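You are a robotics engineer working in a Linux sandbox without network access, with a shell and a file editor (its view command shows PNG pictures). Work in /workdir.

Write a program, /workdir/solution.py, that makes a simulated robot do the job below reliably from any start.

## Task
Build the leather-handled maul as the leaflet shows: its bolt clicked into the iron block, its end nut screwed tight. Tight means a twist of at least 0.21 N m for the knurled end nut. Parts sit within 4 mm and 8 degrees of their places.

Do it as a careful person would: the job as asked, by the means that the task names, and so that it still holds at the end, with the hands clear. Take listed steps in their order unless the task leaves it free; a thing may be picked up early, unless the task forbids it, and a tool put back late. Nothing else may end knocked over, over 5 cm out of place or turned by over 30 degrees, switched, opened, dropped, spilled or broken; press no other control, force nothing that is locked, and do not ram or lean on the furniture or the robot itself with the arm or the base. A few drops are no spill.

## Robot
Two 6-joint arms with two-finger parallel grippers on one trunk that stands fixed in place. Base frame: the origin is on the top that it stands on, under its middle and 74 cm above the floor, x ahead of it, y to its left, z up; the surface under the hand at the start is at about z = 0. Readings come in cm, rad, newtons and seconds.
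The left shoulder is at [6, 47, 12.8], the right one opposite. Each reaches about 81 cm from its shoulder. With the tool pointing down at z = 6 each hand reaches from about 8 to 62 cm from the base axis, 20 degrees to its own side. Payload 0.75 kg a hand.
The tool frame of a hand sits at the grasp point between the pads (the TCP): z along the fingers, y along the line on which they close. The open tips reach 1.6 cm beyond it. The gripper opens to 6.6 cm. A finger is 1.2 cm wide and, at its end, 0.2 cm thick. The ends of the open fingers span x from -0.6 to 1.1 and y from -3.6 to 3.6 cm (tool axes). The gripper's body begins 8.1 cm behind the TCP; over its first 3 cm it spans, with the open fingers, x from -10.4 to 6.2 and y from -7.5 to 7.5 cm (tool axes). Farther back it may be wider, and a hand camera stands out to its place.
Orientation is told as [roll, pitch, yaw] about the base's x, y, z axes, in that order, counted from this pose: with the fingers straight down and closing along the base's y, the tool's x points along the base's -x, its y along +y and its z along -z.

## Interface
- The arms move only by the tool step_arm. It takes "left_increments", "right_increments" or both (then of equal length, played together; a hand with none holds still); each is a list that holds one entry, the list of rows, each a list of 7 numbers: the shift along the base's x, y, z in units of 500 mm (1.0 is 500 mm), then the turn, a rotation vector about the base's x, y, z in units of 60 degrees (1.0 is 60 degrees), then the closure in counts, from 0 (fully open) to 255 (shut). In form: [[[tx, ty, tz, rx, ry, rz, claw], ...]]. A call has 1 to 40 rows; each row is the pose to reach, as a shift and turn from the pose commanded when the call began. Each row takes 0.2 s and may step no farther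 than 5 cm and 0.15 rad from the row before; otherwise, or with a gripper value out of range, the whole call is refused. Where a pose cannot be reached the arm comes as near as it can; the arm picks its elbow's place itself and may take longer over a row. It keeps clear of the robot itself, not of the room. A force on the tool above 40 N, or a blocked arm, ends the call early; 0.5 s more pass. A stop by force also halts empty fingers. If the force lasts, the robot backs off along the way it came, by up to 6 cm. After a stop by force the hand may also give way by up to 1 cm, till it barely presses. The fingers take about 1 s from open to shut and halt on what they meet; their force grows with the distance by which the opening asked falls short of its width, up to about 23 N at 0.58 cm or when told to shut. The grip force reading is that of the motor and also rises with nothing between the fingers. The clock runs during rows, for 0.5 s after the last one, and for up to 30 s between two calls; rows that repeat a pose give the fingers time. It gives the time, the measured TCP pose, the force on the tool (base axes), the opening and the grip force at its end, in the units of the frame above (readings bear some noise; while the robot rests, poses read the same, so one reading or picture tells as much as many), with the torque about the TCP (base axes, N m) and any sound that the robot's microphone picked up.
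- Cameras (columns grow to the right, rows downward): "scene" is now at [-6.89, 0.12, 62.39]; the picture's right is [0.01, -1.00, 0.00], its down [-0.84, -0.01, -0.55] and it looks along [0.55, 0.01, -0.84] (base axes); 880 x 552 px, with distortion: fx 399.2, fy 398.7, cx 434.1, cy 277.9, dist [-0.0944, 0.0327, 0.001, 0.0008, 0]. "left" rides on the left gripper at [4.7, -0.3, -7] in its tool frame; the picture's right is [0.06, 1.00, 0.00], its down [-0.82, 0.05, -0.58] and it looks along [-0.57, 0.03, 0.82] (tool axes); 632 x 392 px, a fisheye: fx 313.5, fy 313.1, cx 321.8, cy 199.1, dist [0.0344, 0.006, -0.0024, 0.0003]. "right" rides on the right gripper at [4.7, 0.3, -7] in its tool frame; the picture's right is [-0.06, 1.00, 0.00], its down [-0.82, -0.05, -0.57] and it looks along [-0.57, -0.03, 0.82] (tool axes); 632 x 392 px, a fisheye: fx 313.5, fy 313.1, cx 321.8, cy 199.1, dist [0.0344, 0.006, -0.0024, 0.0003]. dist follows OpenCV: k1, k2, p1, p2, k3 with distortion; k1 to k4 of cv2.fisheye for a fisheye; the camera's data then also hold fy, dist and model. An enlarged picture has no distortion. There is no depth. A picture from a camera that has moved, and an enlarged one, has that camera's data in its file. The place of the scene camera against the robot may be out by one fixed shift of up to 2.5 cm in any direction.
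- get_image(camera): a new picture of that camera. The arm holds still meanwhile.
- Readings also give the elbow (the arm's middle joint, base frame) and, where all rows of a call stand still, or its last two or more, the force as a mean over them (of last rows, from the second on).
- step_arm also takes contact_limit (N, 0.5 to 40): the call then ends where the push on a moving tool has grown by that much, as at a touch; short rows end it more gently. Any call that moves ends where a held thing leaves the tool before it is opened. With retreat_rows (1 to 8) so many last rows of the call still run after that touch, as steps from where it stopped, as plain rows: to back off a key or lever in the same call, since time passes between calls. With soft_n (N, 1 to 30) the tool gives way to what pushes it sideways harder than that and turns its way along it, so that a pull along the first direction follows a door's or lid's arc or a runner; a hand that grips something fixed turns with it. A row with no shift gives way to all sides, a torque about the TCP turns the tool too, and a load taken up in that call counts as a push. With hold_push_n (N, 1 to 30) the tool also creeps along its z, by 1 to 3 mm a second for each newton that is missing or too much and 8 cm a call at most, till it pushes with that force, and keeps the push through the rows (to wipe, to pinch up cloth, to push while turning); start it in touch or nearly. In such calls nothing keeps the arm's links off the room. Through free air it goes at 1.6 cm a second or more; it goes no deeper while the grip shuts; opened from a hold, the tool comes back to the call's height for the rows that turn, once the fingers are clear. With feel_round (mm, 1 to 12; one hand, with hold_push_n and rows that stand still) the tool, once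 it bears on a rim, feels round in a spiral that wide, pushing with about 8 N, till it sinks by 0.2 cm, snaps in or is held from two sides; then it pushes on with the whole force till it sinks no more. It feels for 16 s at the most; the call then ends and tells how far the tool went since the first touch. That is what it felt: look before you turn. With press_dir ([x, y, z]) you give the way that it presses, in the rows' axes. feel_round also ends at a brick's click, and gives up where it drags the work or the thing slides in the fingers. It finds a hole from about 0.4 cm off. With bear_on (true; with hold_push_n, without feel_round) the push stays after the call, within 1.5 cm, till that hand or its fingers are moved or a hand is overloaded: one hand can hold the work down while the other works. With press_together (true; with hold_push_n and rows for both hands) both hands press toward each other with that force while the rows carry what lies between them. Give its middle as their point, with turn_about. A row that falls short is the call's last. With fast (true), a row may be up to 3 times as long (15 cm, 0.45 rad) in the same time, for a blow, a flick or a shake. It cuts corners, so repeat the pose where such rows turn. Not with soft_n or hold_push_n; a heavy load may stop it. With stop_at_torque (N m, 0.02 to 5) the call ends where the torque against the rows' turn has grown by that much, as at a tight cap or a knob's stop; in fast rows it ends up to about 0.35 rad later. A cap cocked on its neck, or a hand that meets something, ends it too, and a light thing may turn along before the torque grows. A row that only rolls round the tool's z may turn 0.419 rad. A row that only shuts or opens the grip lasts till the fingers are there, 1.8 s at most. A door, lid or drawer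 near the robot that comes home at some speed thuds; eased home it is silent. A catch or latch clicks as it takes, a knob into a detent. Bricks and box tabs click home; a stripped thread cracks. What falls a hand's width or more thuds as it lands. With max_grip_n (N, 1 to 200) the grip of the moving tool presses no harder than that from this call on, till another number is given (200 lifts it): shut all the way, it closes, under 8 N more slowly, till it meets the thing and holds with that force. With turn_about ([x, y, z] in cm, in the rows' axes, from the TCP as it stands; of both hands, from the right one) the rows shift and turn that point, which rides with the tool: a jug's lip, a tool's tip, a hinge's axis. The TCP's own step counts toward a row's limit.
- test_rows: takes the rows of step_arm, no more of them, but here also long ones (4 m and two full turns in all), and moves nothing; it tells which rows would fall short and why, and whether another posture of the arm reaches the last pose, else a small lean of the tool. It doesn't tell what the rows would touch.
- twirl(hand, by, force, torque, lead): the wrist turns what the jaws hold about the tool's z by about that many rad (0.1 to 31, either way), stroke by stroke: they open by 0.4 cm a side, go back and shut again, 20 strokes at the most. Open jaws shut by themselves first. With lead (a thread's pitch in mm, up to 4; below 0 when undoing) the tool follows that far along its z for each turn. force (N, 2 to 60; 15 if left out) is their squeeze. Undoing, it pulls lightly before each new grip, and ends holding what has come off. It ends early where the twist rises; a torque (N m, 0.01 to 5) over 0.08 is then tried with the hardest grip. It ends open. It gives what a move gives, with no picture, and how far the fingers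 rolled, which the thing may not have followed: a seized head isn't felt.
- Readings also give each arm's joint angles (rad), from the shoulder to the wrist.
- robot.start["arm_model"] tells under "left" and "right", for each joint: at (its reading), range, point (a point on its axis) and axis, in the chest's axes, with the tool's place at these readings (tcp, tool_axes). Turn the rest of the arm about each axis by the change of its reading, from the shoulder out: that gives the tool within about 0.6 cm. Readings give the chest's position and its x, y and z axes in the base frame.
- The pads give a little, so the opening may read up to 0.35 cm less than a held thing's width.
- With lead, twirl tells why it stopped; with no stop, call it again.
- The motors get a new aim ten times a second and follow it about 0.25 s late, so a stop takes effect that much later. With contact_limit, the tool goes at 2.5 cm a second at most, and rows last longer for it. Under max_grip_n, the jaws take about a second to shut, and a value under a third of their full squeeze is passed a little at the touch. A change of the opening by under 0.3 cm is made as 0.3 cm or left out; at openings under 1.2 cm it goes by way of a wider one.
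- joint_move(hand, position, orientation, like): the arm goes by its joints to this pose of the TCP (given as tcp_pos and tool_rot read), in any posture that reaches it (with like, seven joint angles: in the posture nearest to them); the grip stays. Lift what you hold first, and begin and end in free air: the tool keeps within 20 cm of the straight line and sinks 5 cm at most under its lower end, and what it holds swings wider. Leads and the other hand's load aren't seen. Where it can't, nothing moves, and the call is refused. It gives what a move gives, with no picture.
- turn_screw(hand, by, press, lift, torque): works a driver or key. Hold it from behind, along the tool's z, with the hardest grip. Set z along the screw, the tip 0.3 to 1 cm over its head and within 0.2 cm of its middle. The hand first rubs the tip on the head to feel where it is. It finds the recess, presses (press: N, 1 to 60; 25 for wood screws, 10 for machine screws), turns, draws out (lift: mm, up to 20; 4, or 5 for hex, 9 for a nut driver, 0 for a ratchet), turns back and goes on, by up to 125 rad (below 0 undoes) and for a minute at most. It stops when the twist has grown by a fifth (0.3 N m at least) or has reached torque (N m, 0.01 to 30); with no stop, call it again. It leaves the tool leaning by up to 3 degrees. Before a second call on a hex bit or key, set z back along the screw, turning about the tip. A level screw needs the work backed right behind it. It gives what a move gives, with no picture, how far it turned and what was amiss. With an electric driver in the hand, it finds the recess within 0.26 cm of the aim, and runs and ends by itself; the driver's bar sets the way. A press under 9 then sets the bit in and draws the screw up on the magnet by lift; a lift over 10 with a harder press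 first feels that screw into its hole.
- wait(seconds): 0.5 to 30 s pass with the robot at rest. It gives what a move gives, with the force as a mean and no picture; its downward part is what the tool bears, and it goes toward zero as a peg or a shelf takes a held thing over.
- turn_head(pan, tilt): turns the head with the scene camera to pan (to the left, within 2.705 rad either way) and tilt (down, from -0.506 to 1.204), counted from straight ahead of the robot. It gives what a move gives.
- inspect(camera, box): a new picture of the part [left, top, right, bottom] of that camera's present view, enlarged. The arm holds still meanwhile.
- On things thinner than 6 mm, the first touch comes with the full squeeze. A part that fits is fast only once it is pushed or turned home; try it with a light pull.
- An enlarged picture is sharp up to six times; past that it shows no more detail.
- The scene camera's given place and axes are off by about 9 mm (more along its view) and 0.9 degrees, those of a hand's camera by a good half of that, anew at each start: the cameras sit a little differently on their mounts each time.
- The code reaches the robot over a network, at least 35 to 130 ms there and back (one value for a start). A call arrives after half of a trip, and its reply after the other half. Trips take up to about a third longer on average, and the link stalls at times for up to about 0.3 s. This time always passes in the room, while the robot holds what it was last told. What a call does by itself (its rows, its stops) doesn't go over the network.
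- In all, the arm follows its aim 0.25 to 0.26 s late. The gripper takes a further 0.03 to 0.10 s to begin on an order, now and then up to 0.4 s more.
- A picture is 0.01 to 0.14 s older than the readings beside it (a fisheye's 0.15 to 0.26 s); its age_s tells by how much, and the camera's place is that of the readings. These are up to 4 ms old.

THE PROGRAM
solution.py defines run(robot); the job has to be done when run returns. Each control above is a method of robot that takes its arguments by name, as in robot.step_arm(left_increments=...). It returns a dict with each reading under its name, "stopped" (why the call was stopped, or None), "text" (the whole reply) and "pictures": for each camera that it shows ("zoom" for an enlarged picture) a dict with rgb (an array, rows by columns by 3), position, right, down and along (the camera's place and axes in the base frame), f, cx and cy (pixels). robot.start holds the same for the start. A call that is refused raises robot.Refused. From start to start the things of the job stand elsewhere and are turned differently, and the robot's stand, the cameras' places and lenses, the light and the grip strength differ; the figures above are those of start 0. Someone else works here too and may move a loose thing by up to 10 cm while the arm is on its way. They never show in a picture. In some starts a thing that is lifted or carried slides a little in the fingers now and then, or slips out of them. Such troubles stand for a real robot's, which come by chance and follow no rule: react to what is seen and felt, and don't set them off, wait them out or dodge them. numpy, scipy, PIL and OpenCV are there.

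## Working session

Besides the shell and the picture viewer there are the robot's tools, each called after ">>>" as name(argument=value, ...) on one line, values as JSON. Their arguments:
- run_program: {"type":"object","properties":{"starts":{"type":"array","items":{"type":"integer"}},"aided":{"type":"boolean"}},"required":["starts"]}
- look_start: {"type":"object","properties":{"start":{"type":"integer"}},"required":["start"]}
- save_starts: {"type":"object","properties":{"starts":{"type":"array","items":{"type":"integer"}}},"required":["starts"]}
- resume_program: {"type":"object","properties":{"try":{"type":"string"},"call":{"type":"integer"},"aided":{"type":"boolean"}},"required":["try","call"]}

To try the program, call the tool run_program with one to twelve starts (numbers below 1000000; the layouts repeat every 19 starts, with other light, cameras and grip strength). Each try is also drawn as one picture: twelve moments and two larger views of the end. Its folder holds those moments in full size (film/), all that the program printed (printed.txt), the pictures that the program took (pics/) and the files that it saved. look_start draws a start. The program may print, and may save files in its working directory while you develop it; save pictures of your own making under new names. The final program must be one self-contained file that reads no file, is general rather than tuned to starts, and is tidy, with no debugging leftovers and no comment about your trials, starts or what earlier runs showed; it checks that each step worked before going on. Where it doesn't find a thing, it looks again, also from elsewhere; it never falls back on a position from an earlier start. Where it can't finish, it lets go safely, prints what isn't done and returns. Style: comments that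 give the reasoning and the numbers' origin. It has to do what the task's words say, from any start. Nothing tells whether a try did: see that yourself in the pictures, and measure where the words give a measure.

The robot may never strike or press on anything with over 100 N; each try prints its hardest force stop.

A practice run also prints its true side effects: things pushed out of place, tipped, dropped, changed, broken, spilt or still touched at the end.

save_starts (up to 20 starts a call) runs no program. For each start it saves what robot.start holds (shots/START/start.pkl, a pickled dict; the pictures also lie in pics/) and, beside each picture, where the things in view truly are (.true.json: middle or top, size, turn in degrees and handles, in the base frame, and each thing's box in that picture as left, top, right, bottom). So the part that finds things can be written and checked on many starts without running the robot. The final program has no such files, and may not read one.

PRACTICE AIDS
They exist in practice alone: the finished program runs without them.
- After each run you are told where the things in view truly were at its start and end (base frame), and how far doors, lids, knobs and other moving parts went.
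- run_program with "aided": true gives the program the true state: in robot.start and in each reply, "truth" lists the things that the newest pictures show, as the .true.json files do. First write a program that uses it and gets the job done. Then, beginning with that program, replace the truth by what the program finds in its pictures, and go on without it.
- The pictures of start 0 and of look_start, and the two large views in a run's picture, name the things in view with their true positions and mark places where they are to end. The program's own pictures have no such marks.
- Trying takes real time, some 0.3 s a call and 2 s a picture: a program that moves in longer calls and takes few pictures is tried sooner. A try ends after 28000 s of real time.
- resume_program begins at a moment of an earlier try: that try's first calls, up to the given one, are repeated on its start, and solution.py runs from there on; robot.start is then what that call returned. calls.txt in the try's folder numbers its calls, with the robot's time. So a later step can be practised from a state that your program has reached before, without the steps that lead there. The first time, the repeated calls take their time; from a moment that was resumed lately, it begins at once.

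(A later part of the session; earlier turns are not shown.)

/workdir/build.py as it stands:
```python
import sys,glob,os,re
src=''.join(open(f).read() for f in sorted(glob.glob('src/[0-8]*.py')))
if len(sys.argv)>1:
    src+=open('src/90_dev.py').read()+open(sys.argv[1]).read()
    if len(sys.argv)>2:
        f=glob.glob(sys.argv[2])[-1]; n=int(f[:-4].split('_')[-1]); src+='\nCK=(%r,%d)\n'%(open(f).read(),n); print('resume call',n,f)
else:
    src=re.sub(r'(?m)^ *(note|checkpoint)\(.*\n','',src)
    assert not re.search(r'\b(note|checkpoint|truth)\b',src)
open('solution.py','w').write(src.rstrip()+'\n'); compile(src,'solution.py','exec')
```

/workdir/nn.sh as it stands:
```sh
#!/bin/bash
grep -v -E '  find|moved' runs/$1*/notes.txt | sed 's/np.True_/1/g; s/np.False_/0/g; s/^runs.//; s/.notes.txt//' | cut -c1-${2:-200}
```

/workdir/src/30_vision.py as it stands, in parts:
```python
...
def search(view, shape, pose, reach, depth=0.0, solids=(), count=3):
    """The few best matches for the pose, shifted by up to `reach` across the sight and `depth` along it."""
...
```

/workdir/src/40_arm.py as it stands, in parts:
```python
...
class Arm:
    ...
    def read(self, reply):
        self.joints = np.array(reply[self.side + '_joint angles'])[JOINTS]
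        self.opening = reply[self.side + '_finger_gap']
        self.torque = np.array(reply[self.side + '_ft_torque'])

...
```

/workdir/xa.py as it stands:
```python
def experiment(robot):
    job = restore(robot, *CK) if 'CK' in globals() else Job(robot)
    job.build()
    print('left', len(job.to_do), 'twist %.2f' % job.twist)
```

```bash
cd /workdir && python3 build.py xa.py && cat xe.py && cat src/90_dev.py
```

```text
def experiment(robot):
    job = restore(robot, *CK) if 'CK' in globals() else Job(robot)
    rng = np.random.default_rng(int(abs(robot.start['left_tcp_pos'][0]) * 1000) + SEED)
    take = Bench.take; done = set()
    def dropping(self, arm, thing, plan):
        take(self, arm, thing, plan)
        kind = thing.kind; key = len(self.to_do)
        note('LIFTED', truth(robot, kind.name.split()[-1]) if kind is BOLT else '')
        if kind is BOLT and key in done: robot.get_image(camera='scene'); note('LIFTED', truth(robot, 'bolt'))
        if key in done: return
        done.add(key)
        if rng.random() > CHANCE.get(kind.name, CHANCE['*']): return
        if rng.random() < FORCED or kind is BOLT:
            for _ in range(200):
                place = thing.place + rng.normal(0, 2, 3); place[2] = rng.uniform(8, 12)
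                pose = frame(place, hand_axes(arm.bearing(place) + rng.uniform(-1, 1), rng.uniform(0.3, 1.2)) @ rotation(rng.uniform(-3, 3) * UP))
                lean = lean_of(pose @ self.in_hand)
                if not (0.2 < lean < 0.5 if kind is BOLT else lean > (1.9 if kind in (FERRULE, POMMEL) else 1.2)): continue
                if self.room.allows(arm, pose, 1.5): self.go(arm, pose); break
        self.let_go(arm); robot.wait(seconds=2)
        self.lost[kind] = apply(arm.pose, FINGER_END)
        raise Trouble('DROPPED %s' % kind.name)
    Bench.take = dropping
    if not job.axis:
        job.persist(job.wake, job.get_clear); job.persist(job.prepare, job.recover)
    while len(job.to_do) > UNTIL and job.persist(job.fit_next, job.recover): pass
    if len(job.to_do) > UNTIL: print('FAILED', len(job.to_do)); job.persist(job.get_clear, job.get_clear)
    job.persist(job.put_away, job.get_clear)
SEED = 0
CHANCE = {'*': 0.4, 'bolt': 0}
FORCED = 0.4
UNTIL = 0
import pickle, os, time, base64, zlib
np.set_printoptions(precision=2, suppress=True, linewidth=200)
LOG = []; CALLS = [0]; T0 = time.time()
def note(*a):
    a = [np.round(x, 2) if isinstance(x, (float, np.ndarray)) else x for x in a]
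    with open('notes.txt', 'a') as f: print('[%d]' % CALLS[0], *a, file=f)
class Recorder:
    def __init__(s, robot): s.r = robot; s.start = robot.start; s.Refused = robot.Refused; s.last = robot.start; s.truth = robot.start.get('truth')
    def __getattr__(s, name):
        def call(**kw):
            r = getattr(s.r, name)(**kw); CALLS[0] += 1
            if r.get('truth'): s.truth = r['truth']
            for p in r.get('pictures', {}).values(): p['call'] = CALLS[0]
            if 'left_tcp_pos' in r: s.last = r
            if r.get('stopped'): note('STOPPED', r['stopped'])
            for k in r:
                if 'sound' in k or 'heard' in k: note('SOUND', k, r[k])
            LOG.append(dict(call=CALLS[0], name=name, kw=kw, r={k: v for k, v in r.items() if k != 'pictures'}))
            return r
        return call
_view_init = View.__init__
def _vi(s, picture, pose=None):
    _view_init(s, picture, pose); s.call = picture.get('call', 0)
View.__init__ = _vi
_find = find
def find(view, shape, pose, *a, **k):
    t = time.process_time(); f = _find(view, shape, pose, *a, **k)
    LOG.append(dict(call=view.call, name='find', cam=view.pose.copy(), args=pickle_shapes((shape, pose, a, k)), pose=f.pose.copy(), support=f.support, cov=f.covariance))
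    d = difference(pose, f.pose)
    note('  find', view.call, 'sup', f.support, 'd', d[:3], np.degrees(d[3:]).round(1), 't', time.process_time() - t)
    return f
def pickle_shapes(o):
    if isinstance(o, (list, tuple)): return type(o)(pickle_shapes(x) for x in o)
    if isinstance(o, dict): return {k: pickle_shapes(x) for k, x in o.items()}
    if type(o).__name__ in ('Turned', 'Lines', 'Group', 'Prism'): return {'__cls__': type(o).__name__, **pickle_shapes(o.__dict__)}
    return o
class _P(pickle.Pickler):
    def persistent_id(s, o):
        if isinstance(o, Recorder): return 'robot'
        if isinstance(o, Kind): return 'kind:' + o.name
        if isinstance(o, type) and o.__name__ in globals() and globals()[o.__name__] is o and o.__module__ == Job.__module__: return 'cls:' + o.__name__
    def reducer_override(s, o):
        if type(o).__module__ == Job.__module__ and not isinstance(o, type) and hasattr(o, '__dict__'):
            d = dict(o.__dict__)
            if isinstance(o, View): d['smoothed'] = {}; d['rgb'] = np.zeros(d['rgb'].shape, np.uint8)
            import copyreg
            return copyreg._reconstructor, (type(o), object, None), d
        return NotImplemented
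def checkpoint(job, name):
    import io
    b = io.BytesIO(); _P(b, 4).dump(job)
    with open('ck_%s_%d.txt' % (name, CALLS[0]), 'w') as f: f.write(base64.b64encode(zlib.compress(b.getvalue())).decode())
    note('CHECKPOINT', name, 'robot t', job.robot.last['time'], 'real', time.time() - T0)
def restore(robot, text, calls):
    import io
    class U(pickle.Unpickler):
        def persistent_load(s, i):
            if i == 'robot': return robot
            if i[:4] == 'cls:': return globals()[i[4:]]
            return next(v for v in globals().values() if isinstance(v, Kind) and v.name == i[5:])
    CALLS[0] = calls
    return U(io.BytesIO(zlib.decompress(base64.b64decode(text)))).load()
def truth_things(robot, noise=0.8):
    T = robot.truth; T = T['things'] if isinstance(T, dict) else T; rng = np.random.default_rng(0); sh = rng.normal(0, noise, 2); out = []
    names = {'iron': BLOCK, 'nylon': NYLON, 'plate': PLATE, 'ferrule': FERRULE, 'core': CORE, 'tan ': TAN, 'black': BLACK, 'red ': RED, 'pommel': POMMEL, 'bolt': BOLT, 'nut': NUT}
    for t in T:
        for n, k in names.items():
            if n in t['name']: out.append(Thing(k, frame([*(np.array(t['centre'][:2]) + sh), t['foot_top_z'][0]])))
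    return out
def truth(robot, name, near=None):
    T = robot.truth or []; T = T['things'] if isinstance(T, dict) else T
    if name == 'head': name = 'nylon'
    return [(t['centre'], t['yaw'], t['tilt'], t['foot_top_z'][0]) for t in T if name in t['name'] and (near is None or np.hypot(*(t['centre'] - near)[:2]) < 3)]
def run(robot):
    robot = Recorder(robot)
    try: experiment(robot)
    except Exception:
        import traceback; note(traceback.format_exc()); print(traceback.format_exc()[-80:])
    finally:
        note('END real', time.time() - T0, 'robot', robot.last['time'])
        pickle.dump(LOG, open('log.pkl', 'wb'))
```

>>> run_program(starts=[112,115,116,117])

```text
start 112: the program ran to its end; ended at 913 s after 483 calls; force stops 0; side effects: none; picture: runs/042_start112/film.png
truly, at the start (base frame, cm): iron block middle [25.1, 0.1, 1.8], turned -144.0 degrees; nylon maul head middle [25.1, 16.0, 3.2], turned -90.0 degrees; brass end plate middle [15.8, 30.5, 0.9], turned -90.0 degrees; brass end plate middle [15.8, 22.5, 0.9], turned -90.0 degrees; silver ferrule middle [15.8, 15.0, 1.2], turned -90.0 degrees; steel core weight middle [25.3, 23.0, 3.1], turned -90.0 degrees; tan leather grip ring middle [25.6, -17.3, 1.2], turned -94.0 degrees; black leather grip ring middle [17.1, -16.7, 1.2], turned -94.0 degrees; black leather grip ring middle [24.6, -31.3, 1.2], turned -94.0 degrees; red leather grip ring middle [25.1, -24.3, 1.2], turned -94.0 degrees; tan leather grip ring middle [16.6, -23.7, 1.2], turned -94.0 degrees; brass pommel middle [1.5, -32.6, 0.7], turned 25.0 degrees; long hex bolt middle [25.3, 30.5, 10.6], turned -90.0 degrees; knurled end nut middle [20.2, -37.5, 1.4], turned -94.0 degrees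; leaflet middle [45.5, 6.3, 13.3], turned -89.0 degrees; head parts tray middle [20.3, 23.0, 0.9], turned -90.0 degrees
truly, at the end (base frame, cm): iron block middle [25.0, 0.4, 1.8], turned -152.0 degrees; nylon maul head middle [25.0, 0.4, 7.3], turned -112.0 degrees; brass end plate middle [24.9, 0.4, 10.5], turned 178.0 degrees; brass end plate middle [25.0, 0.4, 4.1], turned -129.0 degrees; silver ferrule middle [24.9, 0.3, 11.7], turned -107.0 degrees; steel core weight middle [25.0, 0.4, 7.2], turned -60.0 degrees; tan leather grip ring middle [25.0, 0.4, 13.3], turned -43.0 degrees; black leather grip ring middle [25.0, 0.3, 18.1], turned -70.0 degrees; black leather grip ring middle [25.0, 0.3, 14.9], turned 8.0 degrees; red leather grip ring middle [25.0, 0.4, 16.5], turned -87.0 degrees; tan leather grip ring middle [25.0, 0.4, 19.7], turned -87.0 degrees; brass pommel middle [25.0, 0.3, 21.1], turned 86.0 degrees; long hex bolt middle [25.0, 0.4, 12.4], turned -152.0 degrees; knurled end nut middle [25.0, 0.4, 22.7], turned 75.0 degrees; grip parts tray middle [20.4, -27.0, 0.7], turned -94.0 degrees; head parts tray middle [20.3, 23.0, 0.9], turned -90.0 degrees
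left 0 twist 0.40

start 115: the program ran to its end; ended at 978 s after 547 calls; force stops 0; side effects: none; picture: runs/042_start115/film.png
truly, at the start (base frame, cm): iron block middle [38.6, -7.1, 1.8], turned -109.0 degrees; nylon maul head middle [35.1, 11.0, 3.2], turned -90.0 degrees; brass end plate middle [25.8, 25.5, 0.9], turned -90.0 degrees; brass end plate middle [25.8, 17.5, 0.9], turned -90.0 degrees; silver ferrule middle [25.8, 10.0, 1.2], turned -90.0 degrees; steel core weight middle [35.3, 18.0, 3.1], turned -90.0 degrees; tan leather grip ring middle [33.9, -21.5, 1.2], turned -90.0 degrees; black leather grip ring middle [25.4, -21.6, 1.2], turned -90.0 degrees; black leather grip ring middle [34.0, -35.5, 1.2], turned -90.0 degrees; red leather grip ring middle [33.9, -28.5, 1.2], turned -90.0 degrees; tan leather grip ring middle [25.4, -28.6, 1.2], turned -90.0 degrees; brass pommel middle [10.1, -32.5, 0.7], turned -36.0 degrees; long hex bolt middle [35.3, 25.5, 10.6], turned -90.0 degrees; knurled end nut middle [30.0, -42.0, 1.4], turned -90.0 degrees; head parts tray middle [30.3, 18.0, 0.9], turned -90.0 degrees; grip parts tray middle [29.4, -31.6, 0.7], turned -90.0 degrees
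truly, at the end (base frame, cm): iron block middle [38.6, -7.2, 1.8], turned -110.0 degrees; nylon maul head middle [38.6, -7.3, 7.3], turned -110.0 degrees; brass end plate middle [38.7, -7.2, 4.1], turned -53.0 degrees; brass end plate middle [38.6, -7.3, 10.5], turned -106.0 degrees; silver ferrule middle [38.7, -7.3, 11.7], turned -109.0 degrees; steel core weight middle [38.6, -7.3, 7.2], turned -52.0 degrees; tan leather grip ring middle [38.6, -7.3, 13.3], turned -69.0 degrees; black leather grip ring middle [38.6, -7.2, 18.1], turned -90.0 degrees; black leather grip ring middle [38.6, -7.3, 14.9], turned -164.0 degrees; red leather grip ring middle [38.6, -7.2, 16.5], turned -159.0 degrees; tan leather grip ring middle [38.6, -7.2, 19.7], turned -90.0 degrees; brass pommel middle [38.6, -7.2, 21.1], turned 35.0 degrees; long hex bolt middle [38.6, -7.2, 12.4], turned -110.0 degrees; knurled end nut middle [38.6, -7.2, 22.7], turned -98.0 degrees; grip parts tray middle [29.4, -31.5, 0.7], turned -90.0 degrees; head parts tray middle [30.3, 18.0, 0.9], turned -90.0 degrees
left 0 twist 0.32

start 116: the program ran to its end; ended at 935 s after 471 calls; force stops 0; side effects: none; picture: runs/042_start116/film.png
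truly, at the start (base frame, cm): iron block middle [36.3, 1.4, 1.8], turned -89.0 degrees; nylon maul head middle [35.1, 16.0, 3.2], turned -90.0 degrees; brass end plate middle [25.8, 30.5, 0.9], turned -90.0 degrees; brass end plate middle [25.8, 22.5, 0.9], turned -90.0 degrees; silver ferrule middle [25.8, 15.0, 1.2], turned -90.0 degrees; steel core weight middle [35.3, 23.0, 3.1], turned -90.0 degrees; tan leather grip ring middle [34.8, -16.5, 1.2], turned -90.0 degrees; black leather grip ring middle [26.3, -16.5, 1.2], turned -90.0 degrees; black leather grip ring middle [34.8, -30.5, 1.2], turned -90.0 degrees; red leather grip ring middle [34.8, -23.5, 1.2], turned -90.0 degrees; tan leather grip ring middle [26.3, -23.5, 1.2], turned -90.0 degrees; brass pommel middle [13.3, -34.3, 0.7], turned -6.0 degrees; long hex bolt middle [35.3, 30.5, 10.6], turned -90.0 degrees; knurled end nut middle [30.8, -37.0, 1.4], turned -90.0 degrees; head parts tray middle [30.3, 23.0, 0.9], turned -90.0 degrees; leaflet middle [56.9, -1.9, 13.3], turned -93.0 degrees
truly, at the end (base frame, cm): iron block middle [36.3, 1.4, 1.8], turned -89.0 degrees; nylon maul head middle [36.3, 1.5, 7.3], turned -99.0 degrees; brass end plate middle [36.3, 1.4, 4.1], turned -23.0 degrees; brass end plate middle [36.3, 1.3, 10.6], turned -96.0 degrees; silver ferrule middle [36.3, 1.4, 11.8], turned -93.0 degrees; steel core weight middle [36.2, 1.4, 7.2], turned -50.0 degrees; tan leather grip ring middle [36.3, 1.3, 19.7], turned -74.0 degrees; black leather grip ring middle [36.2, 1.3, 18.1], turned -80.0 degrees; black leather grip ring middle [36.3, 1.4, 14.9], turned -141.0 degrees; red leather grip ring middle [36.3, 1.4, 16.5], turned -66.0 degrees; tan leather grip ring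 middle [36.3, 1.4, 13.3], turned -77.0 degrees; brass pommel middle [17.0, -27.4, 0.7], turned 31.0 degrees; long hex bolt middle [36.3, 1.4, 12.4], turned -89.0 degrees; knurled end nut middle [36.3, 1.4, 22.7], turned -8.0 degrees; grip parts tray middle [30.3, -26.5, 0.7], turned -90.0 degrees; head parts tray middle [30.3, 23.0, 0.9], turned -90.0 degrees
Trouble: the pommel slipped out of the fingers.
left 0 twist 0.52

start 117: the program ran to its end; ended at 1102 s after 604 calls; force stops 0; side effects: none; picture: runs/042_start117/film.png
truly, at the start (base frame, cm): iron block middle [25.8, 4.4, 1.8], turned 18.0 degrees; nylon maul head middle [25.1, 21.0, 3.2], turned -90.0 degrees; brass end plate middle [15.8, 35.5, 0.9], turned -90.0 degrees; brass end plate middle [15.8, 27.5, 0.9], turned -90.0 degrees; silver ferrule middle [15.8, 20.0, 1.2], turned -90.0 degrees; steel core weight middle [25.3, 28.0, 3.1], turned -90.0 degrees; tan leather grip ring middle [24.8, -11.5, 1.2], turned -90.0 degrees; black leather grip ring middle [16.3, -11.5, 1.2], turned -90.0 degrees; black leather grip ring middle [24.8, -25.5, 1.2], turned -90.0 degrees; red leather grip ring middle [24.8, -18.5, 1.2], turned -90.0 degrees; tan leather grip ring middle [16.3, -18.5, 1.2], turned -90.0 degrees; brass pommel middle [5.9, -26.4, 0.7], turned 68.0 degrees; long hex bolt middle [25.3, 35.5, 10.6], turned -90.0 degrees; knurled end nut middle [20.8, -32.0, 1.4], turned -90.0 degrees; leaflet middle [47.3, 14.1, 13.3], turned -83.0 degrees; grip parts tray middle [20.3, -21.5, 0.7], turned -90.0 degrees
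truly, at the end (base frame, cm): iron block middle [16.0, 2.6, 1.8], turned 17.0 degrees; nylon maul head middle [16.0, 2.6, 7.3], turned -121.0 degrees; brass end plate middle [16.0, 2.6, 10.5], turned 108.0 degrees; brass end plate middle [16.0, 2.6, 4.1], turned 144.0 degrees; silver ferrule middle [16.0, 2.6, 11.7], turned -109.0 degrees; steel core weight middle [16.0, 2.5, 7.2], turned -44.0 degrees; tan leather grip ring middle [16.0, 2.6, 19.7], turned -78.0 degrees; black leather grip ring middle [16.0, 2.5, 18.1], turned -92.0 degrees; black leather grip ring middle [16.0, 2.6, 14.9], turned -130.0 degrees; red leather grip ring middle [16.0, 2.5, 16.5], turned -150.0 degrees; tan leather grip ring middle [16.0, 2.7, 13.3], turned -86.0 degrees; brass pommel middle [16.0, 2.6, 21.1], turned 94.0 degrees; long hex bolt middle [16.0, 2.6, 12.4], turned -43.0 degrees; knurled end nut middle [16.0, 2.6, 22.7], turned 51.0 degrees; head parts tray middle [20.3, 28.0, 0.9], turned -90.0 degrees; grip parts tray middle [20.3, -21.5, 0.7], turned -90.0 degrees
Trouble: the left hand does not find the block.
left 0 twist 0.41
```

```bash
cd /workdir && ./nn.sh 042_start116 220 | grep -n -A40 'took pommel' | cut -c1-230; python3 tmp/drift.py 042
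```

```text
178:[323] took pommel [260.  45.] gap 3.92 squeeze 32.5
179-[325] STOPPED stopped in row 8 (right hand): the held thing left the tool; the commanded pose is now the measured one
180-[326] TROUBLE the pommel slipped out of the fingers 
181-[333] lost pommel [(0.46, [41.0, 26.2, 1.8], 52), (0.66, [17.5, -28.1, 1.2], 7), (0.33, [40.9, 19.9, 1.9], 52), (0.14, [36.1, 30.7, 2.6], 104)]
182-[335] lost pommel [(0.71, [18.1, -27.9, 1.2], 3)]
183-[337] lost pommel [(0.52, [40.6, 22.9, 1.5], 52), (0.4, [40.2, 18.0, 1.9], 53), (0.26, [40.2, 32.3, 2.1], 129), (0.1, [36.2, 30.3, 2.3], 80)]
184-[337] survey [('end n', 0.83, [32.2, -38.0, 0.4]), ('pomme', 0.72, [18.2, -28.0, 0.0]), ('iron ', 0.65, [37.1, 1.1, 0.0])]
185-[339] see iron block 0.57 [ 0.11  0.21 -0.03] z 0.01 lean 0.37
186-[341] see iron block 0.51 [-0.14 -0.04  0.07] z 0.07 lean 0.4
187-[343] seat pommel 0.36 [ 0.02 -0.85 -0.47] []
188-[343] CHECKPOINT left01 robot t 607.7 real 1420.13
189-[343] plan right end nut 0.68 29.01 45.0
190-[345] see end nut 0.76 [-0.72  0.87  0.01] z 0.01 lean 1.25
191-[347] see end nut 0.58 [ 0.03 -0.03 -0.  ] z -0.01 lean 1.74
192-[348] miss [-0.05 -0.    0.04]
193-[349] took end nut [48. 45.] gap 2.76 squeeze 32.8
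194-[352] in hand 0.63 0.63 1 [-0.02  0.11  0.01] [ 3.21 -0.89 -0.32]
195-[354] sight [0.66 0.27 0.56 0.45] rel [0.08 0.29 2.19] lean [-1.7 -1.8] yaw 8.8 hand [1.25 0.04 1.81] post [36.75  1.27 22.59]
196-[357] sight [0.65 0.26 0.73 0.4 ] rel [0.05 0.04 0.47] lean [0.3 0.4] yaw 6.2 hand [1.25 0.04 1.81] post [36.72  1.26 22.72]
197-[360] sight [0.65 0.27 0.7  0.45] rel [ 0.02 -0.05 -0.26] lean [-2.4 -0.6] yaw 5.5 hand [1.25 0.04 1.83] post [36.82  1.28 22.83]
198-[361] nut -0.01 -0.95 [] []
199-[365] seat end nut 0.82 [-0.01 -0.03 -0.07] []
200-[365] steep left 24.0
201-[368] nut seen [0.38, 0.39, 0.39] gap 0.77 [ 0.02  0.01 -0.11] []
202-[371] nut seen [0.45, 0.45, 0.45] gap 0.77 [-0.09  0.02 -0.02] []
203-[373] stroke off [ 0.01 -0.07  0.34] felt [-0.03] [] 32.9
204-[376] nut seen [0.43, 0.45, 0.43] gap 0.72 [0.02 0.03 0.01] []
205-[378] stroke off [-0.05  0.01  0.21] felt [0.04] [] 32.7
206-[381] nut seen [0.45, 0.44, 0.44] gap 0.61 [-0.08 -0.03  0.15] []
207-[383] stroke off [0.1  0.   0.13] felt [-0.1] [] 33.0
208-[386] nut seen [0.43, 0.44, 0.43] gap 0.56 [ 0.11  0.02 -0.04] []
209-[388] stroke off [-0.13  0.02  0.16] felt [0.01] [] 33.1
210-[391] nut seen [0.43, 0.45, 0.44] gap 0.52 [-0.08 -0.09  0.02] []
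211-[393] stroke off [ 0.08 -0.04  0.07] felt [-0.04] [] 33.3
212-[396] nut seen [0.43, 0.45, 0.45] gap 0.47 [ 0.01  0.06 -0.03] []
213-[398] stroke off [-0.1  -0.09  0.01] felt [-0.13] [] 32.9
214-[401] nut seen [0.42, 0.44, 0.44] gap 0.5 [ 0.03  0.01 -0.08] []
215-[403] stroke off [-0.05  0.02  0.07] felt [-0.07] [] 33.1
216-[406] nut seen [0.44, 0.45, 0.43] gap 0.45 [ 0.04 -0.01  0.04] []
217-[408] stroke off [0.07 0.01 0.07] felt [-0.03] [] 32.6
218-[411] nut seen [0.43, 0.44, 0.45] gap 0.48 [-0.04  0.03 -0.01] []
first z | drift before last | drift last | final rel z | same vs first z | xy   (min, median, max)
end plate    8 [22.65 22.71 22.72] [0.02 0.04 0.1 ] [-0.02  0.05  0.09] [-1.06 -0.9  -0.72] [-1.05 -0.84 -0.63] [0.03 0.06 0.21] 0
core weight  4 [22.67 22.69 22.72] [-0.03  0.02  0.07] [0.04 0.06 0.07] [-1.28 -1.19 -1.09] [-1.21 -1.13 -1.05] [0.06 0.07 0.07] 0
nylon head   4 [22.69 22.7  22.72] [-0.01  0.01  0.06] [0.02 0.03 0.06] [-1.31 -1.07 -0.98] [-1.29 -1.03 -0.95] [0.02 0.09 0.11] 0
ferrule      4 [22.67 22.69 22.7 ] [0.05 0.06 0.07] [0.06 0.08 0.1 ] [-1.1  -0.97 -0.76] [-1.03 -0.88 -0.67] [0.04 0.07 0.14] 0
tan ring     8 [22.66 22.7  22.71] [-0.05  0.01  0.07] [-0.03  0.02  0.07] [-1.04 -0.88 -0.54] [-1.   -0.85 -0.53] [0.02 0.05 0.11] 7
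black ring   8 [22.67 22.69 22.74] [-0.01  0.04  0.06] [0.   0.07 0.11] [-1.35 -1.03 -0.82] [-1.3  -0.96 -0.81] [0.04 0.06 0.08] 0
red ring     4 [22.66 22.68 22.72] [0.05 0.05 0.06] [0.06 0.09 0.13] [-1.36 -1.03 -0.85] [-1.28 -0.92 -0.79] [0.06 0.07 0.08] 0
pommel       3 [22.55 22.72 22.72] [-0.07 -0.03  0.04] [-0.03 -0.01  0.08] [-1.05 -0.95 -0.64] [-1.06 -0.87 -0.67] [0.04 0.07 0.07] 1
end nut      4 [22.59 22.62 22.68] [-0.07 -0.03  0.13] [-0.11 -0.03  0.24] [-0.26 -0.14 -0.13] [-0.25 -0.15 -0.02] [0.02 0.06 0.12] 0
('042_start117', 'tan ring', 'blocked rel z', -0.22, 'drift', 0.06, 'xy', np.float64(0.23))
('042_start117', 'tan ring', 'blocked rel z', -0.27, 'drift', 0.06, 'xy', np.float64(0.08))
('042_start117', 'tan ring', 'blocked rel z', -0.37, 'drift', 0.04, 'xy', np.float64(0.04))
('042_start117', 'tan ring', 'blocked rel z', -0.05, 'drift', 0.02, 'xy', np.float64(0.33))
('042_start117', 'tan ring', 'blocked rel z', -0.06, 'drift', 0.01, 'xy', np.float64(0.33))
('042_start117', 'tan ring', 'blocked rel z', -0.1, 'drift', -0.01, 'xy', np.float64(0.32))
('042_start117', 'tan ring', 'blocked rel z', -0.08, 'drift', 0.0, 'xy', np.float64(0.31))
('042_start117', 'pommel', 'blocked rel z', -0.92, 'drift', 0.04, 'xy', np.float64(0.27))
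```

View /workdir/runs/042_start116/film.png

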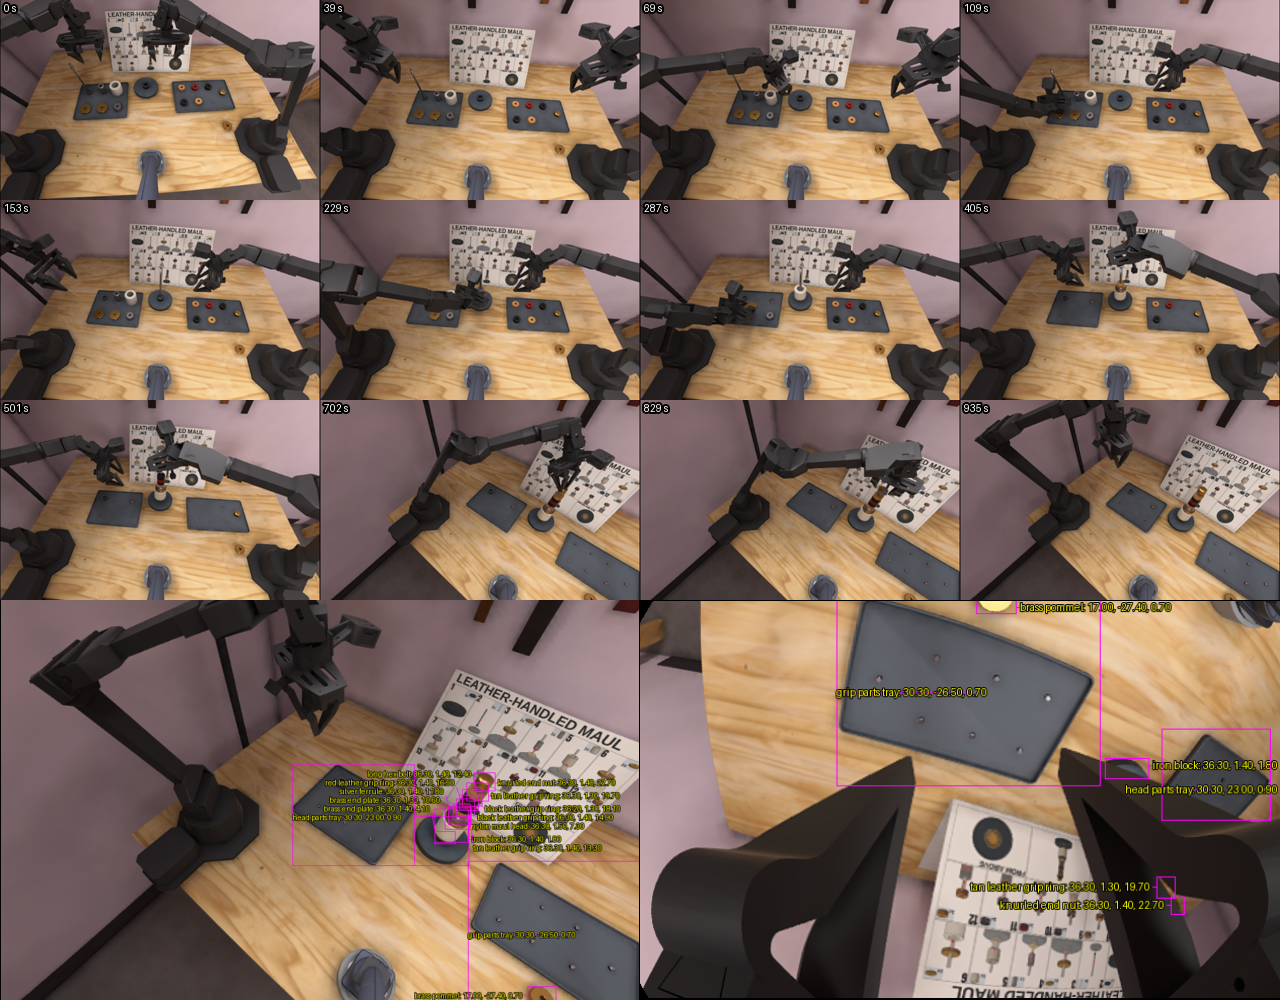

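```bash
cd /workdir && grep -H 'END real' runs/042*/notes.txt; ls -la --time-style=full-iso runs/042*/notes.txt runs/042*/printed.txt; for r in 040 041; do ls -la --time-style=full-iso runs/$r*/printed.txt | awk '{print $7,$9}'; done; nproc; uptime
```

```text
runs/042_start112/notes.txt:[483] END real 3049.62 robot 913.4
runs/042_start115/notes.txt:[547] END real 3481.17 robot 977.9
runs/042_start116/notes.txt:[471] END real 2694.42 robot 934.7
runs/042_start117/notes.txt:[604] END real 3652.89 robot 1102.0
-rw-r--r-- 1 agent agent 67216 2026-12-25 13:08:05.513318453 +0000 runs/042_start112/notes.txt
-rw-r--r-- 1 agent agent    18 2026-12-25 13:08:05.509318453 +0000 runs/042_start112/printed.txt
-rw-r--r-- 1 agent agent 76046 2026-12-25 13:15:17.597339110 +0000 runs/042_start115/notes.txt
-rw-r--r-- 1 agent agent    18 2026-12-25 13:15:17.595022558 +0000 runs/042_start115/printed.txt
-rw-r--r-- 1 agent agent 63772 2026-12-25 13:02:08.557301388 +0000 runs/042_start116/notes.txt
-rw-r--r-- 1 agent agent    66 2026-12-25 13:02:08.554957509 +0000 runs/042_start116/printed.txt
-rw-r--r-- 1 agent agent 84014 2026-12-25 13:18:07.289706053 +0000 runs/042_start117/notes.txt
-rw-r--r-- 1 agent agent    66 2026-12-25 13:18:07.285347222 +0000 runs/042_start117/printed.txt
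10:37:27.736886391 runs/040_start100/printed.txt
10:44:03.131260714 runs/040_start101/printed.txt
10:41:09.405210072 runs/040_start102/printed.txt
10:44:06.392671964 runs/040_start91/printed.txt
10:40:54.441842045 runs/040_start92/printed.txt
10:35:13.939495058 runs/040_start93/printed.txt
10:42:35.555955767 runs/040_start94/printed.txt
10:38:02.669803985 runs/040_start95/printed.txt
10:42:08.274661844 runs/040_start96/printed.txt
10:45:28.058544255 runs/040_start97/printed.txt
10:38:39.974621994 runs/040_start98/printed.txt
10:37:31.108886552 runs/040_start99/printed.txt
11:48:58.021604844 runs/041_start103/printed.txt
11:54:36.226917648 runs/041_start104/printed.txt
11:51:48.998232259 runs/041_start105/printed.txt
11:59:23.276545375 runs/041_start106/printed.txt
11:47:53.083349009 runs/041_start107/printed.txt
11:49:39.933613868 runs/041_start108/printed.txt
11:51:37.031675227 runs/041_start109/printed.txt
11:53:44.586004588 runs/041_start110/printed.txt
11:49:04.982602547 runs/041_start111/printed.txt
11:43:20.781075371 runs/041_start112/printed.txt
11:48:14.413089409 runs/041_start113/printed.txt
11:51:34.231484735 runs/041_start114/printed.txt
2
 13:19:46 up 19:26,  0 users,  load average: 0.13, 0.05, 0.11
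```

```bash
cd /workdir && cat > tmp/seatstat.py <<'E'
import glob,re,numpy as np,collections
D=collections.defaultdict(list)
for f in sorted(glob.glob('/workdir/runs/0[234]*/notes.txt')):
    L=open(f).read().split('\n')
    L=[l for l in L if '  find' not in l and 'moved' not in l]
    for i,l in enumerate(L):
        m=re.search(r'seat ([a-z ]+) ([\d.]+) \[([^\]]*)\](.*)',l)
        if m:
            d=np.array([float(x) for x in m.group(3).split()])
            prev=L[i-1]
            normal='lowered' in prev or re.search(r'\] nut ',prev)
            D[m.group(1),bool(normal)].append((float(m.group(2)),np.hypot(*d[:2]),d[2],f.split('/')[3],m.group(4)[:60]))
np.set_printoptions(precision=2,suppress=True,linewidth=200)
for k in sorted(D,key=lambda k:(not k[1],k[0])):
    v=np.array([x[:3] for x in D[k]])
    print(k,len(v),'sup',np.percentile(v[:,0],[0,2,10,50,100]),'xy',np.percentile(v[:,1],[50,90,98,100]),'z',np.percentile(v[:,2],[0,2,50,98,100]))
print()
for k in D:
    for x in D[k]:
        if (not k[1] and x[0]>0.25) or (k[1] and (x[0]<0.5 or x[1]>0.45)): print(k,round(x[0],2),round(x[1],2),x[2],x[3],x[4])
E
python3 tmp/seatstat.py
```

```text
('black ring', True) 74 sup [0.55 0.56 0.59 0.65 0.7 ] xy [0.24 0.38 0.52 0.56] z [-0.38 -0.35 -0.17 -0.04  0.01]
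('core weight', True) 44 sup [0.66 0.66 0.67 0.72 0.76] xy [0.37 0.59 0.67 0.73] z [-0.27 -0.26 -0.12 -0.02  0.01]
('end nut', True) 23 sup [0.71 0.72 0.75 0.78 0.82] xy [0.09 0.21 0.35 0.46] z [-0.07 -0.06  0.05  0.09  0.09]
('end plate', True) 85 sup [0.67 0.68 0.7  0.74 0.79] xy [0.19 0.5  0.63 0.98] z [-0.24 -0.19 -0.11  0.03  0.09]
('ferrule', True) 37 sup [0.48 0.48 0.49 0.51 0.54] xy [0.23 0.47 0.93 1.29] z [-0.29 -0.27 -0.16  0.    0.01]
('nylon head', True) 44 sup [0.63 0.7  0.73 0.77 0.81] xy [0.1  0.16 0.2  0.22] z [-0.56 -0.53  0.01  0.08  0.11]
('pommel', True) 32 sup [0.57 0.59 0.64 0.67 0.72] xy [0.05 0.1  0.21 0.21] z [-0.13 -0.1  -0.05 -0.01  0.  ]
('red ring', True) 37 sup [0.6  0.62 0.64 0.67 0.71] xy [0.21 0.41 0.53 0.58] z [-0.37 -0.33 -0.18 -0.06 -0.05]
('tan ring', True) 73 sup [0.51 0.53 0.56 0.62 0.74] xy [0.13 0.29 0.44 0.65] z [-0.37 -0.34 -0.04  0.05  0.22]
('core weight', False) 1 sup [0.1 0.1 0.1 0.1 0.1] xy [0.58 0.58 0.58 0.58] z [-0.19 -0.19 -0.19 -0.19 -0.19]
('end nut', False) 8 sup [0.69 0.7  0.73 0.78 0.8 ] xy [0.13 0.31 0.51 0.56] z [-0.17 -0.17 -0.12  0.03  0.04]
('ferrule', False) 1 sup [0.18 0.18 0.18 0.18 0.18] xy [0.6 0.6 0.6 0.6] z [-0.13 -0.13 -0.13 -0.13 -0.13]
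('nylon head', False) 1 sup [0.28 0.28 0.28 0.28 0.28] xy [0.88 0.88 0.88 0.88] z [-0.88 -0.88 -0.88 -0.88 -0.88]
('pommel', False) 2 sup [0.26 0.26 0.27 0.31 0.36] xy [0.62 0.81 0.84 0.85] z [-0.47 -0.47 -0.4  -0.33 -0.33]

('end plate', True) 0.75 0.55 -0.12 020_start21  [([36.3, 1.3, 4.1], -34.0, 0, 3.6)]
('end plate', True) 0.73 0.98 0.03 020_start23  [([24.2, -8.3, 4.1], 0.0, 0, 3.6)]
('end plate', True) 0.76 0.5 -0.11 023_start22  [([25.9, 4.3, 4.1], 164.0, 0, 3.6)]
('end plate', True) 0.7 0.54 -0.07 023_start22  [([25.8, 4.4, 10.6], 75.0, 0, 10.1), ([25.9, 4.3, 4.1], 164
('end plate', True) 0.75 0.49 -0.08 023_start29  [([36.0, 1.4, 4.1], -58.0, 0, 3.6)]
('end plate', True) 0.71 0.46 -0.09 023_start29  [([36.0, 1.4, 4.1], -58.0, 0, 3.6), ([36.0, 1.3, 10.6], -29
('end plate', True) 0.73 0.48 -0.08 023_start36  [([25.2, 0.1, 10.6], 170.0, 0, 10.1), ([25.1, 0.2, 4.1], 15
('end plate', True) 0.73 0.68 0.09 026_start50  []
('end plate', True) 0.72 0.48 -0.08 026_start55  []
('end plate', True) 0.77 0.54 -0.04 026_start60  []
('end plate', True) 0.72 0.54 -0.09 026_start60  []
('end plate', True) 0.74 0.47 -0.12 026_start61  []
('end plate', True) 0.72 0.61 -0.09 026_start61  []
('end plate', True) 0.7 0.49 -0.09 029_start54  [([31.8, -3.4, 4.1], -138.0, 0, 3.6), ([31.8, -3.4, 10.6], 
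('end plate', True) 0.73 0.53 -0.12 029_start63  [([32.3, -10.6, 4.1], -99.0, 0, 3.6), ([32.3, -10.6, 10.6],
('core weight', True) 0.71 0.5 -0.13 020_start20  [([38.6, -7.2, 7.2], -45.0, 0, 4.5)]
('core weight', True) 0.71 0.46 -0.07 020_start24  [([31.7, -7.0, 7.2], -46.0, 0, 4.5)]
('core weight', True) 0.72 0.66 -0.15 020_start25  [([32.3, -10.6, 7.2], -41.0, 0, 4.5)]
('core weight', True) 0.72 0.56 -0.1 020_start26  [([28.5, -6.5, 7.2], -49.0, 0, 4.5)]
('core weight', True) 0.73 0.66 -0.12 020_start27  [([28.2, 0.8, 7.2], -109.0, 0, 4.5)]
('core weight', True) 0.7 0.54 -0.08 023_start20  [([38.5, -7.1, 7.2], -46.0, 0, 4.5)]
('core weight', True) 0.7 0.48 -0.09 023_start22  [([25.8, 4.4, 7.2], -22.0, 0, 4.5)]
('core weight', True) 0.71 0.56 -0.12 023_start27  [([18.3, 1.0, 7.2], -64.0, 0, 4.5)]
('core weight', True) 0.7 0.59 -0.16 023_start29  [([36.1, 1.3, 7.2], -48.0, 0, 4.5)]
('core weight', True) 0.69 0.46 -0.08 023_start36  [([25.1, 0.1, 7.2], -48.0, 0, 4.5)]
('core weight', True) 0.75 0.58 -0.1 023_start38  [([37.7, -1.3, 7.2], -43.0, 0, 4.5)]
('core weight', True) 0.73 0.48 -0.13 026_start52  []
('core weight', True) 0.73 0.6 -0.03 026_start53  []
('core weight', True) 0.73 0.73 -0.06 026_start57  []
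('core weight', True) 0.72 0.57 -0.21 026_start60  []
('core weight', True) 0.73 0.57 -0.14 026_start61  []
('core weight', True) 0.7 0.47 -0.2 029_start62  [([31.7, -7.1, 7.2], -106.0, 0, 4.5)]
('ferrule', True) 0.49 0.34 -0.17 020_start24  [([31.6, -7.0, 11.8], -103.0, 0, 11.0)]
('ferrule', True) 0.49 0.04 -0.16 023_start20  [([38.6, -7.0, 11.8], -104.0, 0, 11.0)]
('ferrule', True) 0.51 0.49 -0.06 023_start29  [([36.0, 1.3, 11.8], -111.0, 0, 11.0)]
('ferrule', True) 0.51 0.67 -0.09 023_start30  [([33.2, -6.0, 11.8], -108.0, 0, 11.0)]
('ferrule', True) 0.49 0.38 -0.16 023_start36  [([25.2, 0.2, 11.8], -100.0, 0, 11.0)]
('ferrule', True) 0.51 0.79 -0.02 026_start55  []
('ferrule', True) 0.49 0.18 -0.12 026_start57  []
('ferrule', True) 0.49 0.23 -0.21 026_start59  []
('ferrule', True) 0.48 1.29 -0.0 026_start61  []
('ferrule', True) 0.48 0.09 -0.09 029_start62  [([31.7, -6.9, 11.8], -94.0, 0, 11.0)]
('ferrule', True) 0.49 0.1 -0.19 029_start65  [([28.2, 0.9, 11.8], -88.0, 0, 11.0)]
('ferrule', True) 0.54 0.45 -0.23 029_start66  [([33.2, 7.1, 11.8], -93.0, 0, 11.0)]
('tan ring', True) 0.53 0.65 -0.25 026_start50  []
('black ring', True) 0.57 0.48 -0.08 026_start50  []
('black ring', True) 0.64 0.53 -0.25 026_start56  []
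('black ring', True) 0.66 0.56 -0.34 026_start57  []
('black ring', True) 0.66 0.51 -0.25 029_start54  [([31.8, -3.4, 18.1], -75.0, 0, 17.3), ([31.8, -3.3, 14.9],
('red ring', True) 0.66 0.58 -0.21 020_start26  [([28.6, -6.5, 16.5], -141.0, 0, 15.7)]
('red ring', True) 0.6 0.51 -0.23 029_start50  [([26.7, -7.2, 16.5], -35.0, 0, 15.7)]
('end nut', True) 0.8 0.46 0.07 029_start54  [([31.8, -3.4, 23.4], -72.0, 0, 22.5)]
('end nut', False) 0.76 0.05 -0.17 026_start54  []
('end nut', False) 0.8 0.07 -0.03 026_start54  []
('end nut', False) 0.8 0.14 -0.12 026_start54  []
('end nut', False) 0.8 0.09 -0.14 026_start54  []
('end nut', False) 0.79 0.12 0.04 026_start54  []
('end nut', False) 0.77 0.2 -0.13 026_start54  []
('end nut', False) 0.75 0.13 -0.16 026_start54  []
('end nut', False) 0.69 0.56 -0.01 029_start62  [([31.7, -8.3, 22.7], 14.0, 0, 21.8)]
('nylon head', False) 0.28 0.88 -0.88 026_start60  []
('pommel', False) 0.26 0.4 -0.33 029_start62  []
('pommel', False) 0.36 0.85 -0.47 042_start116  []
```

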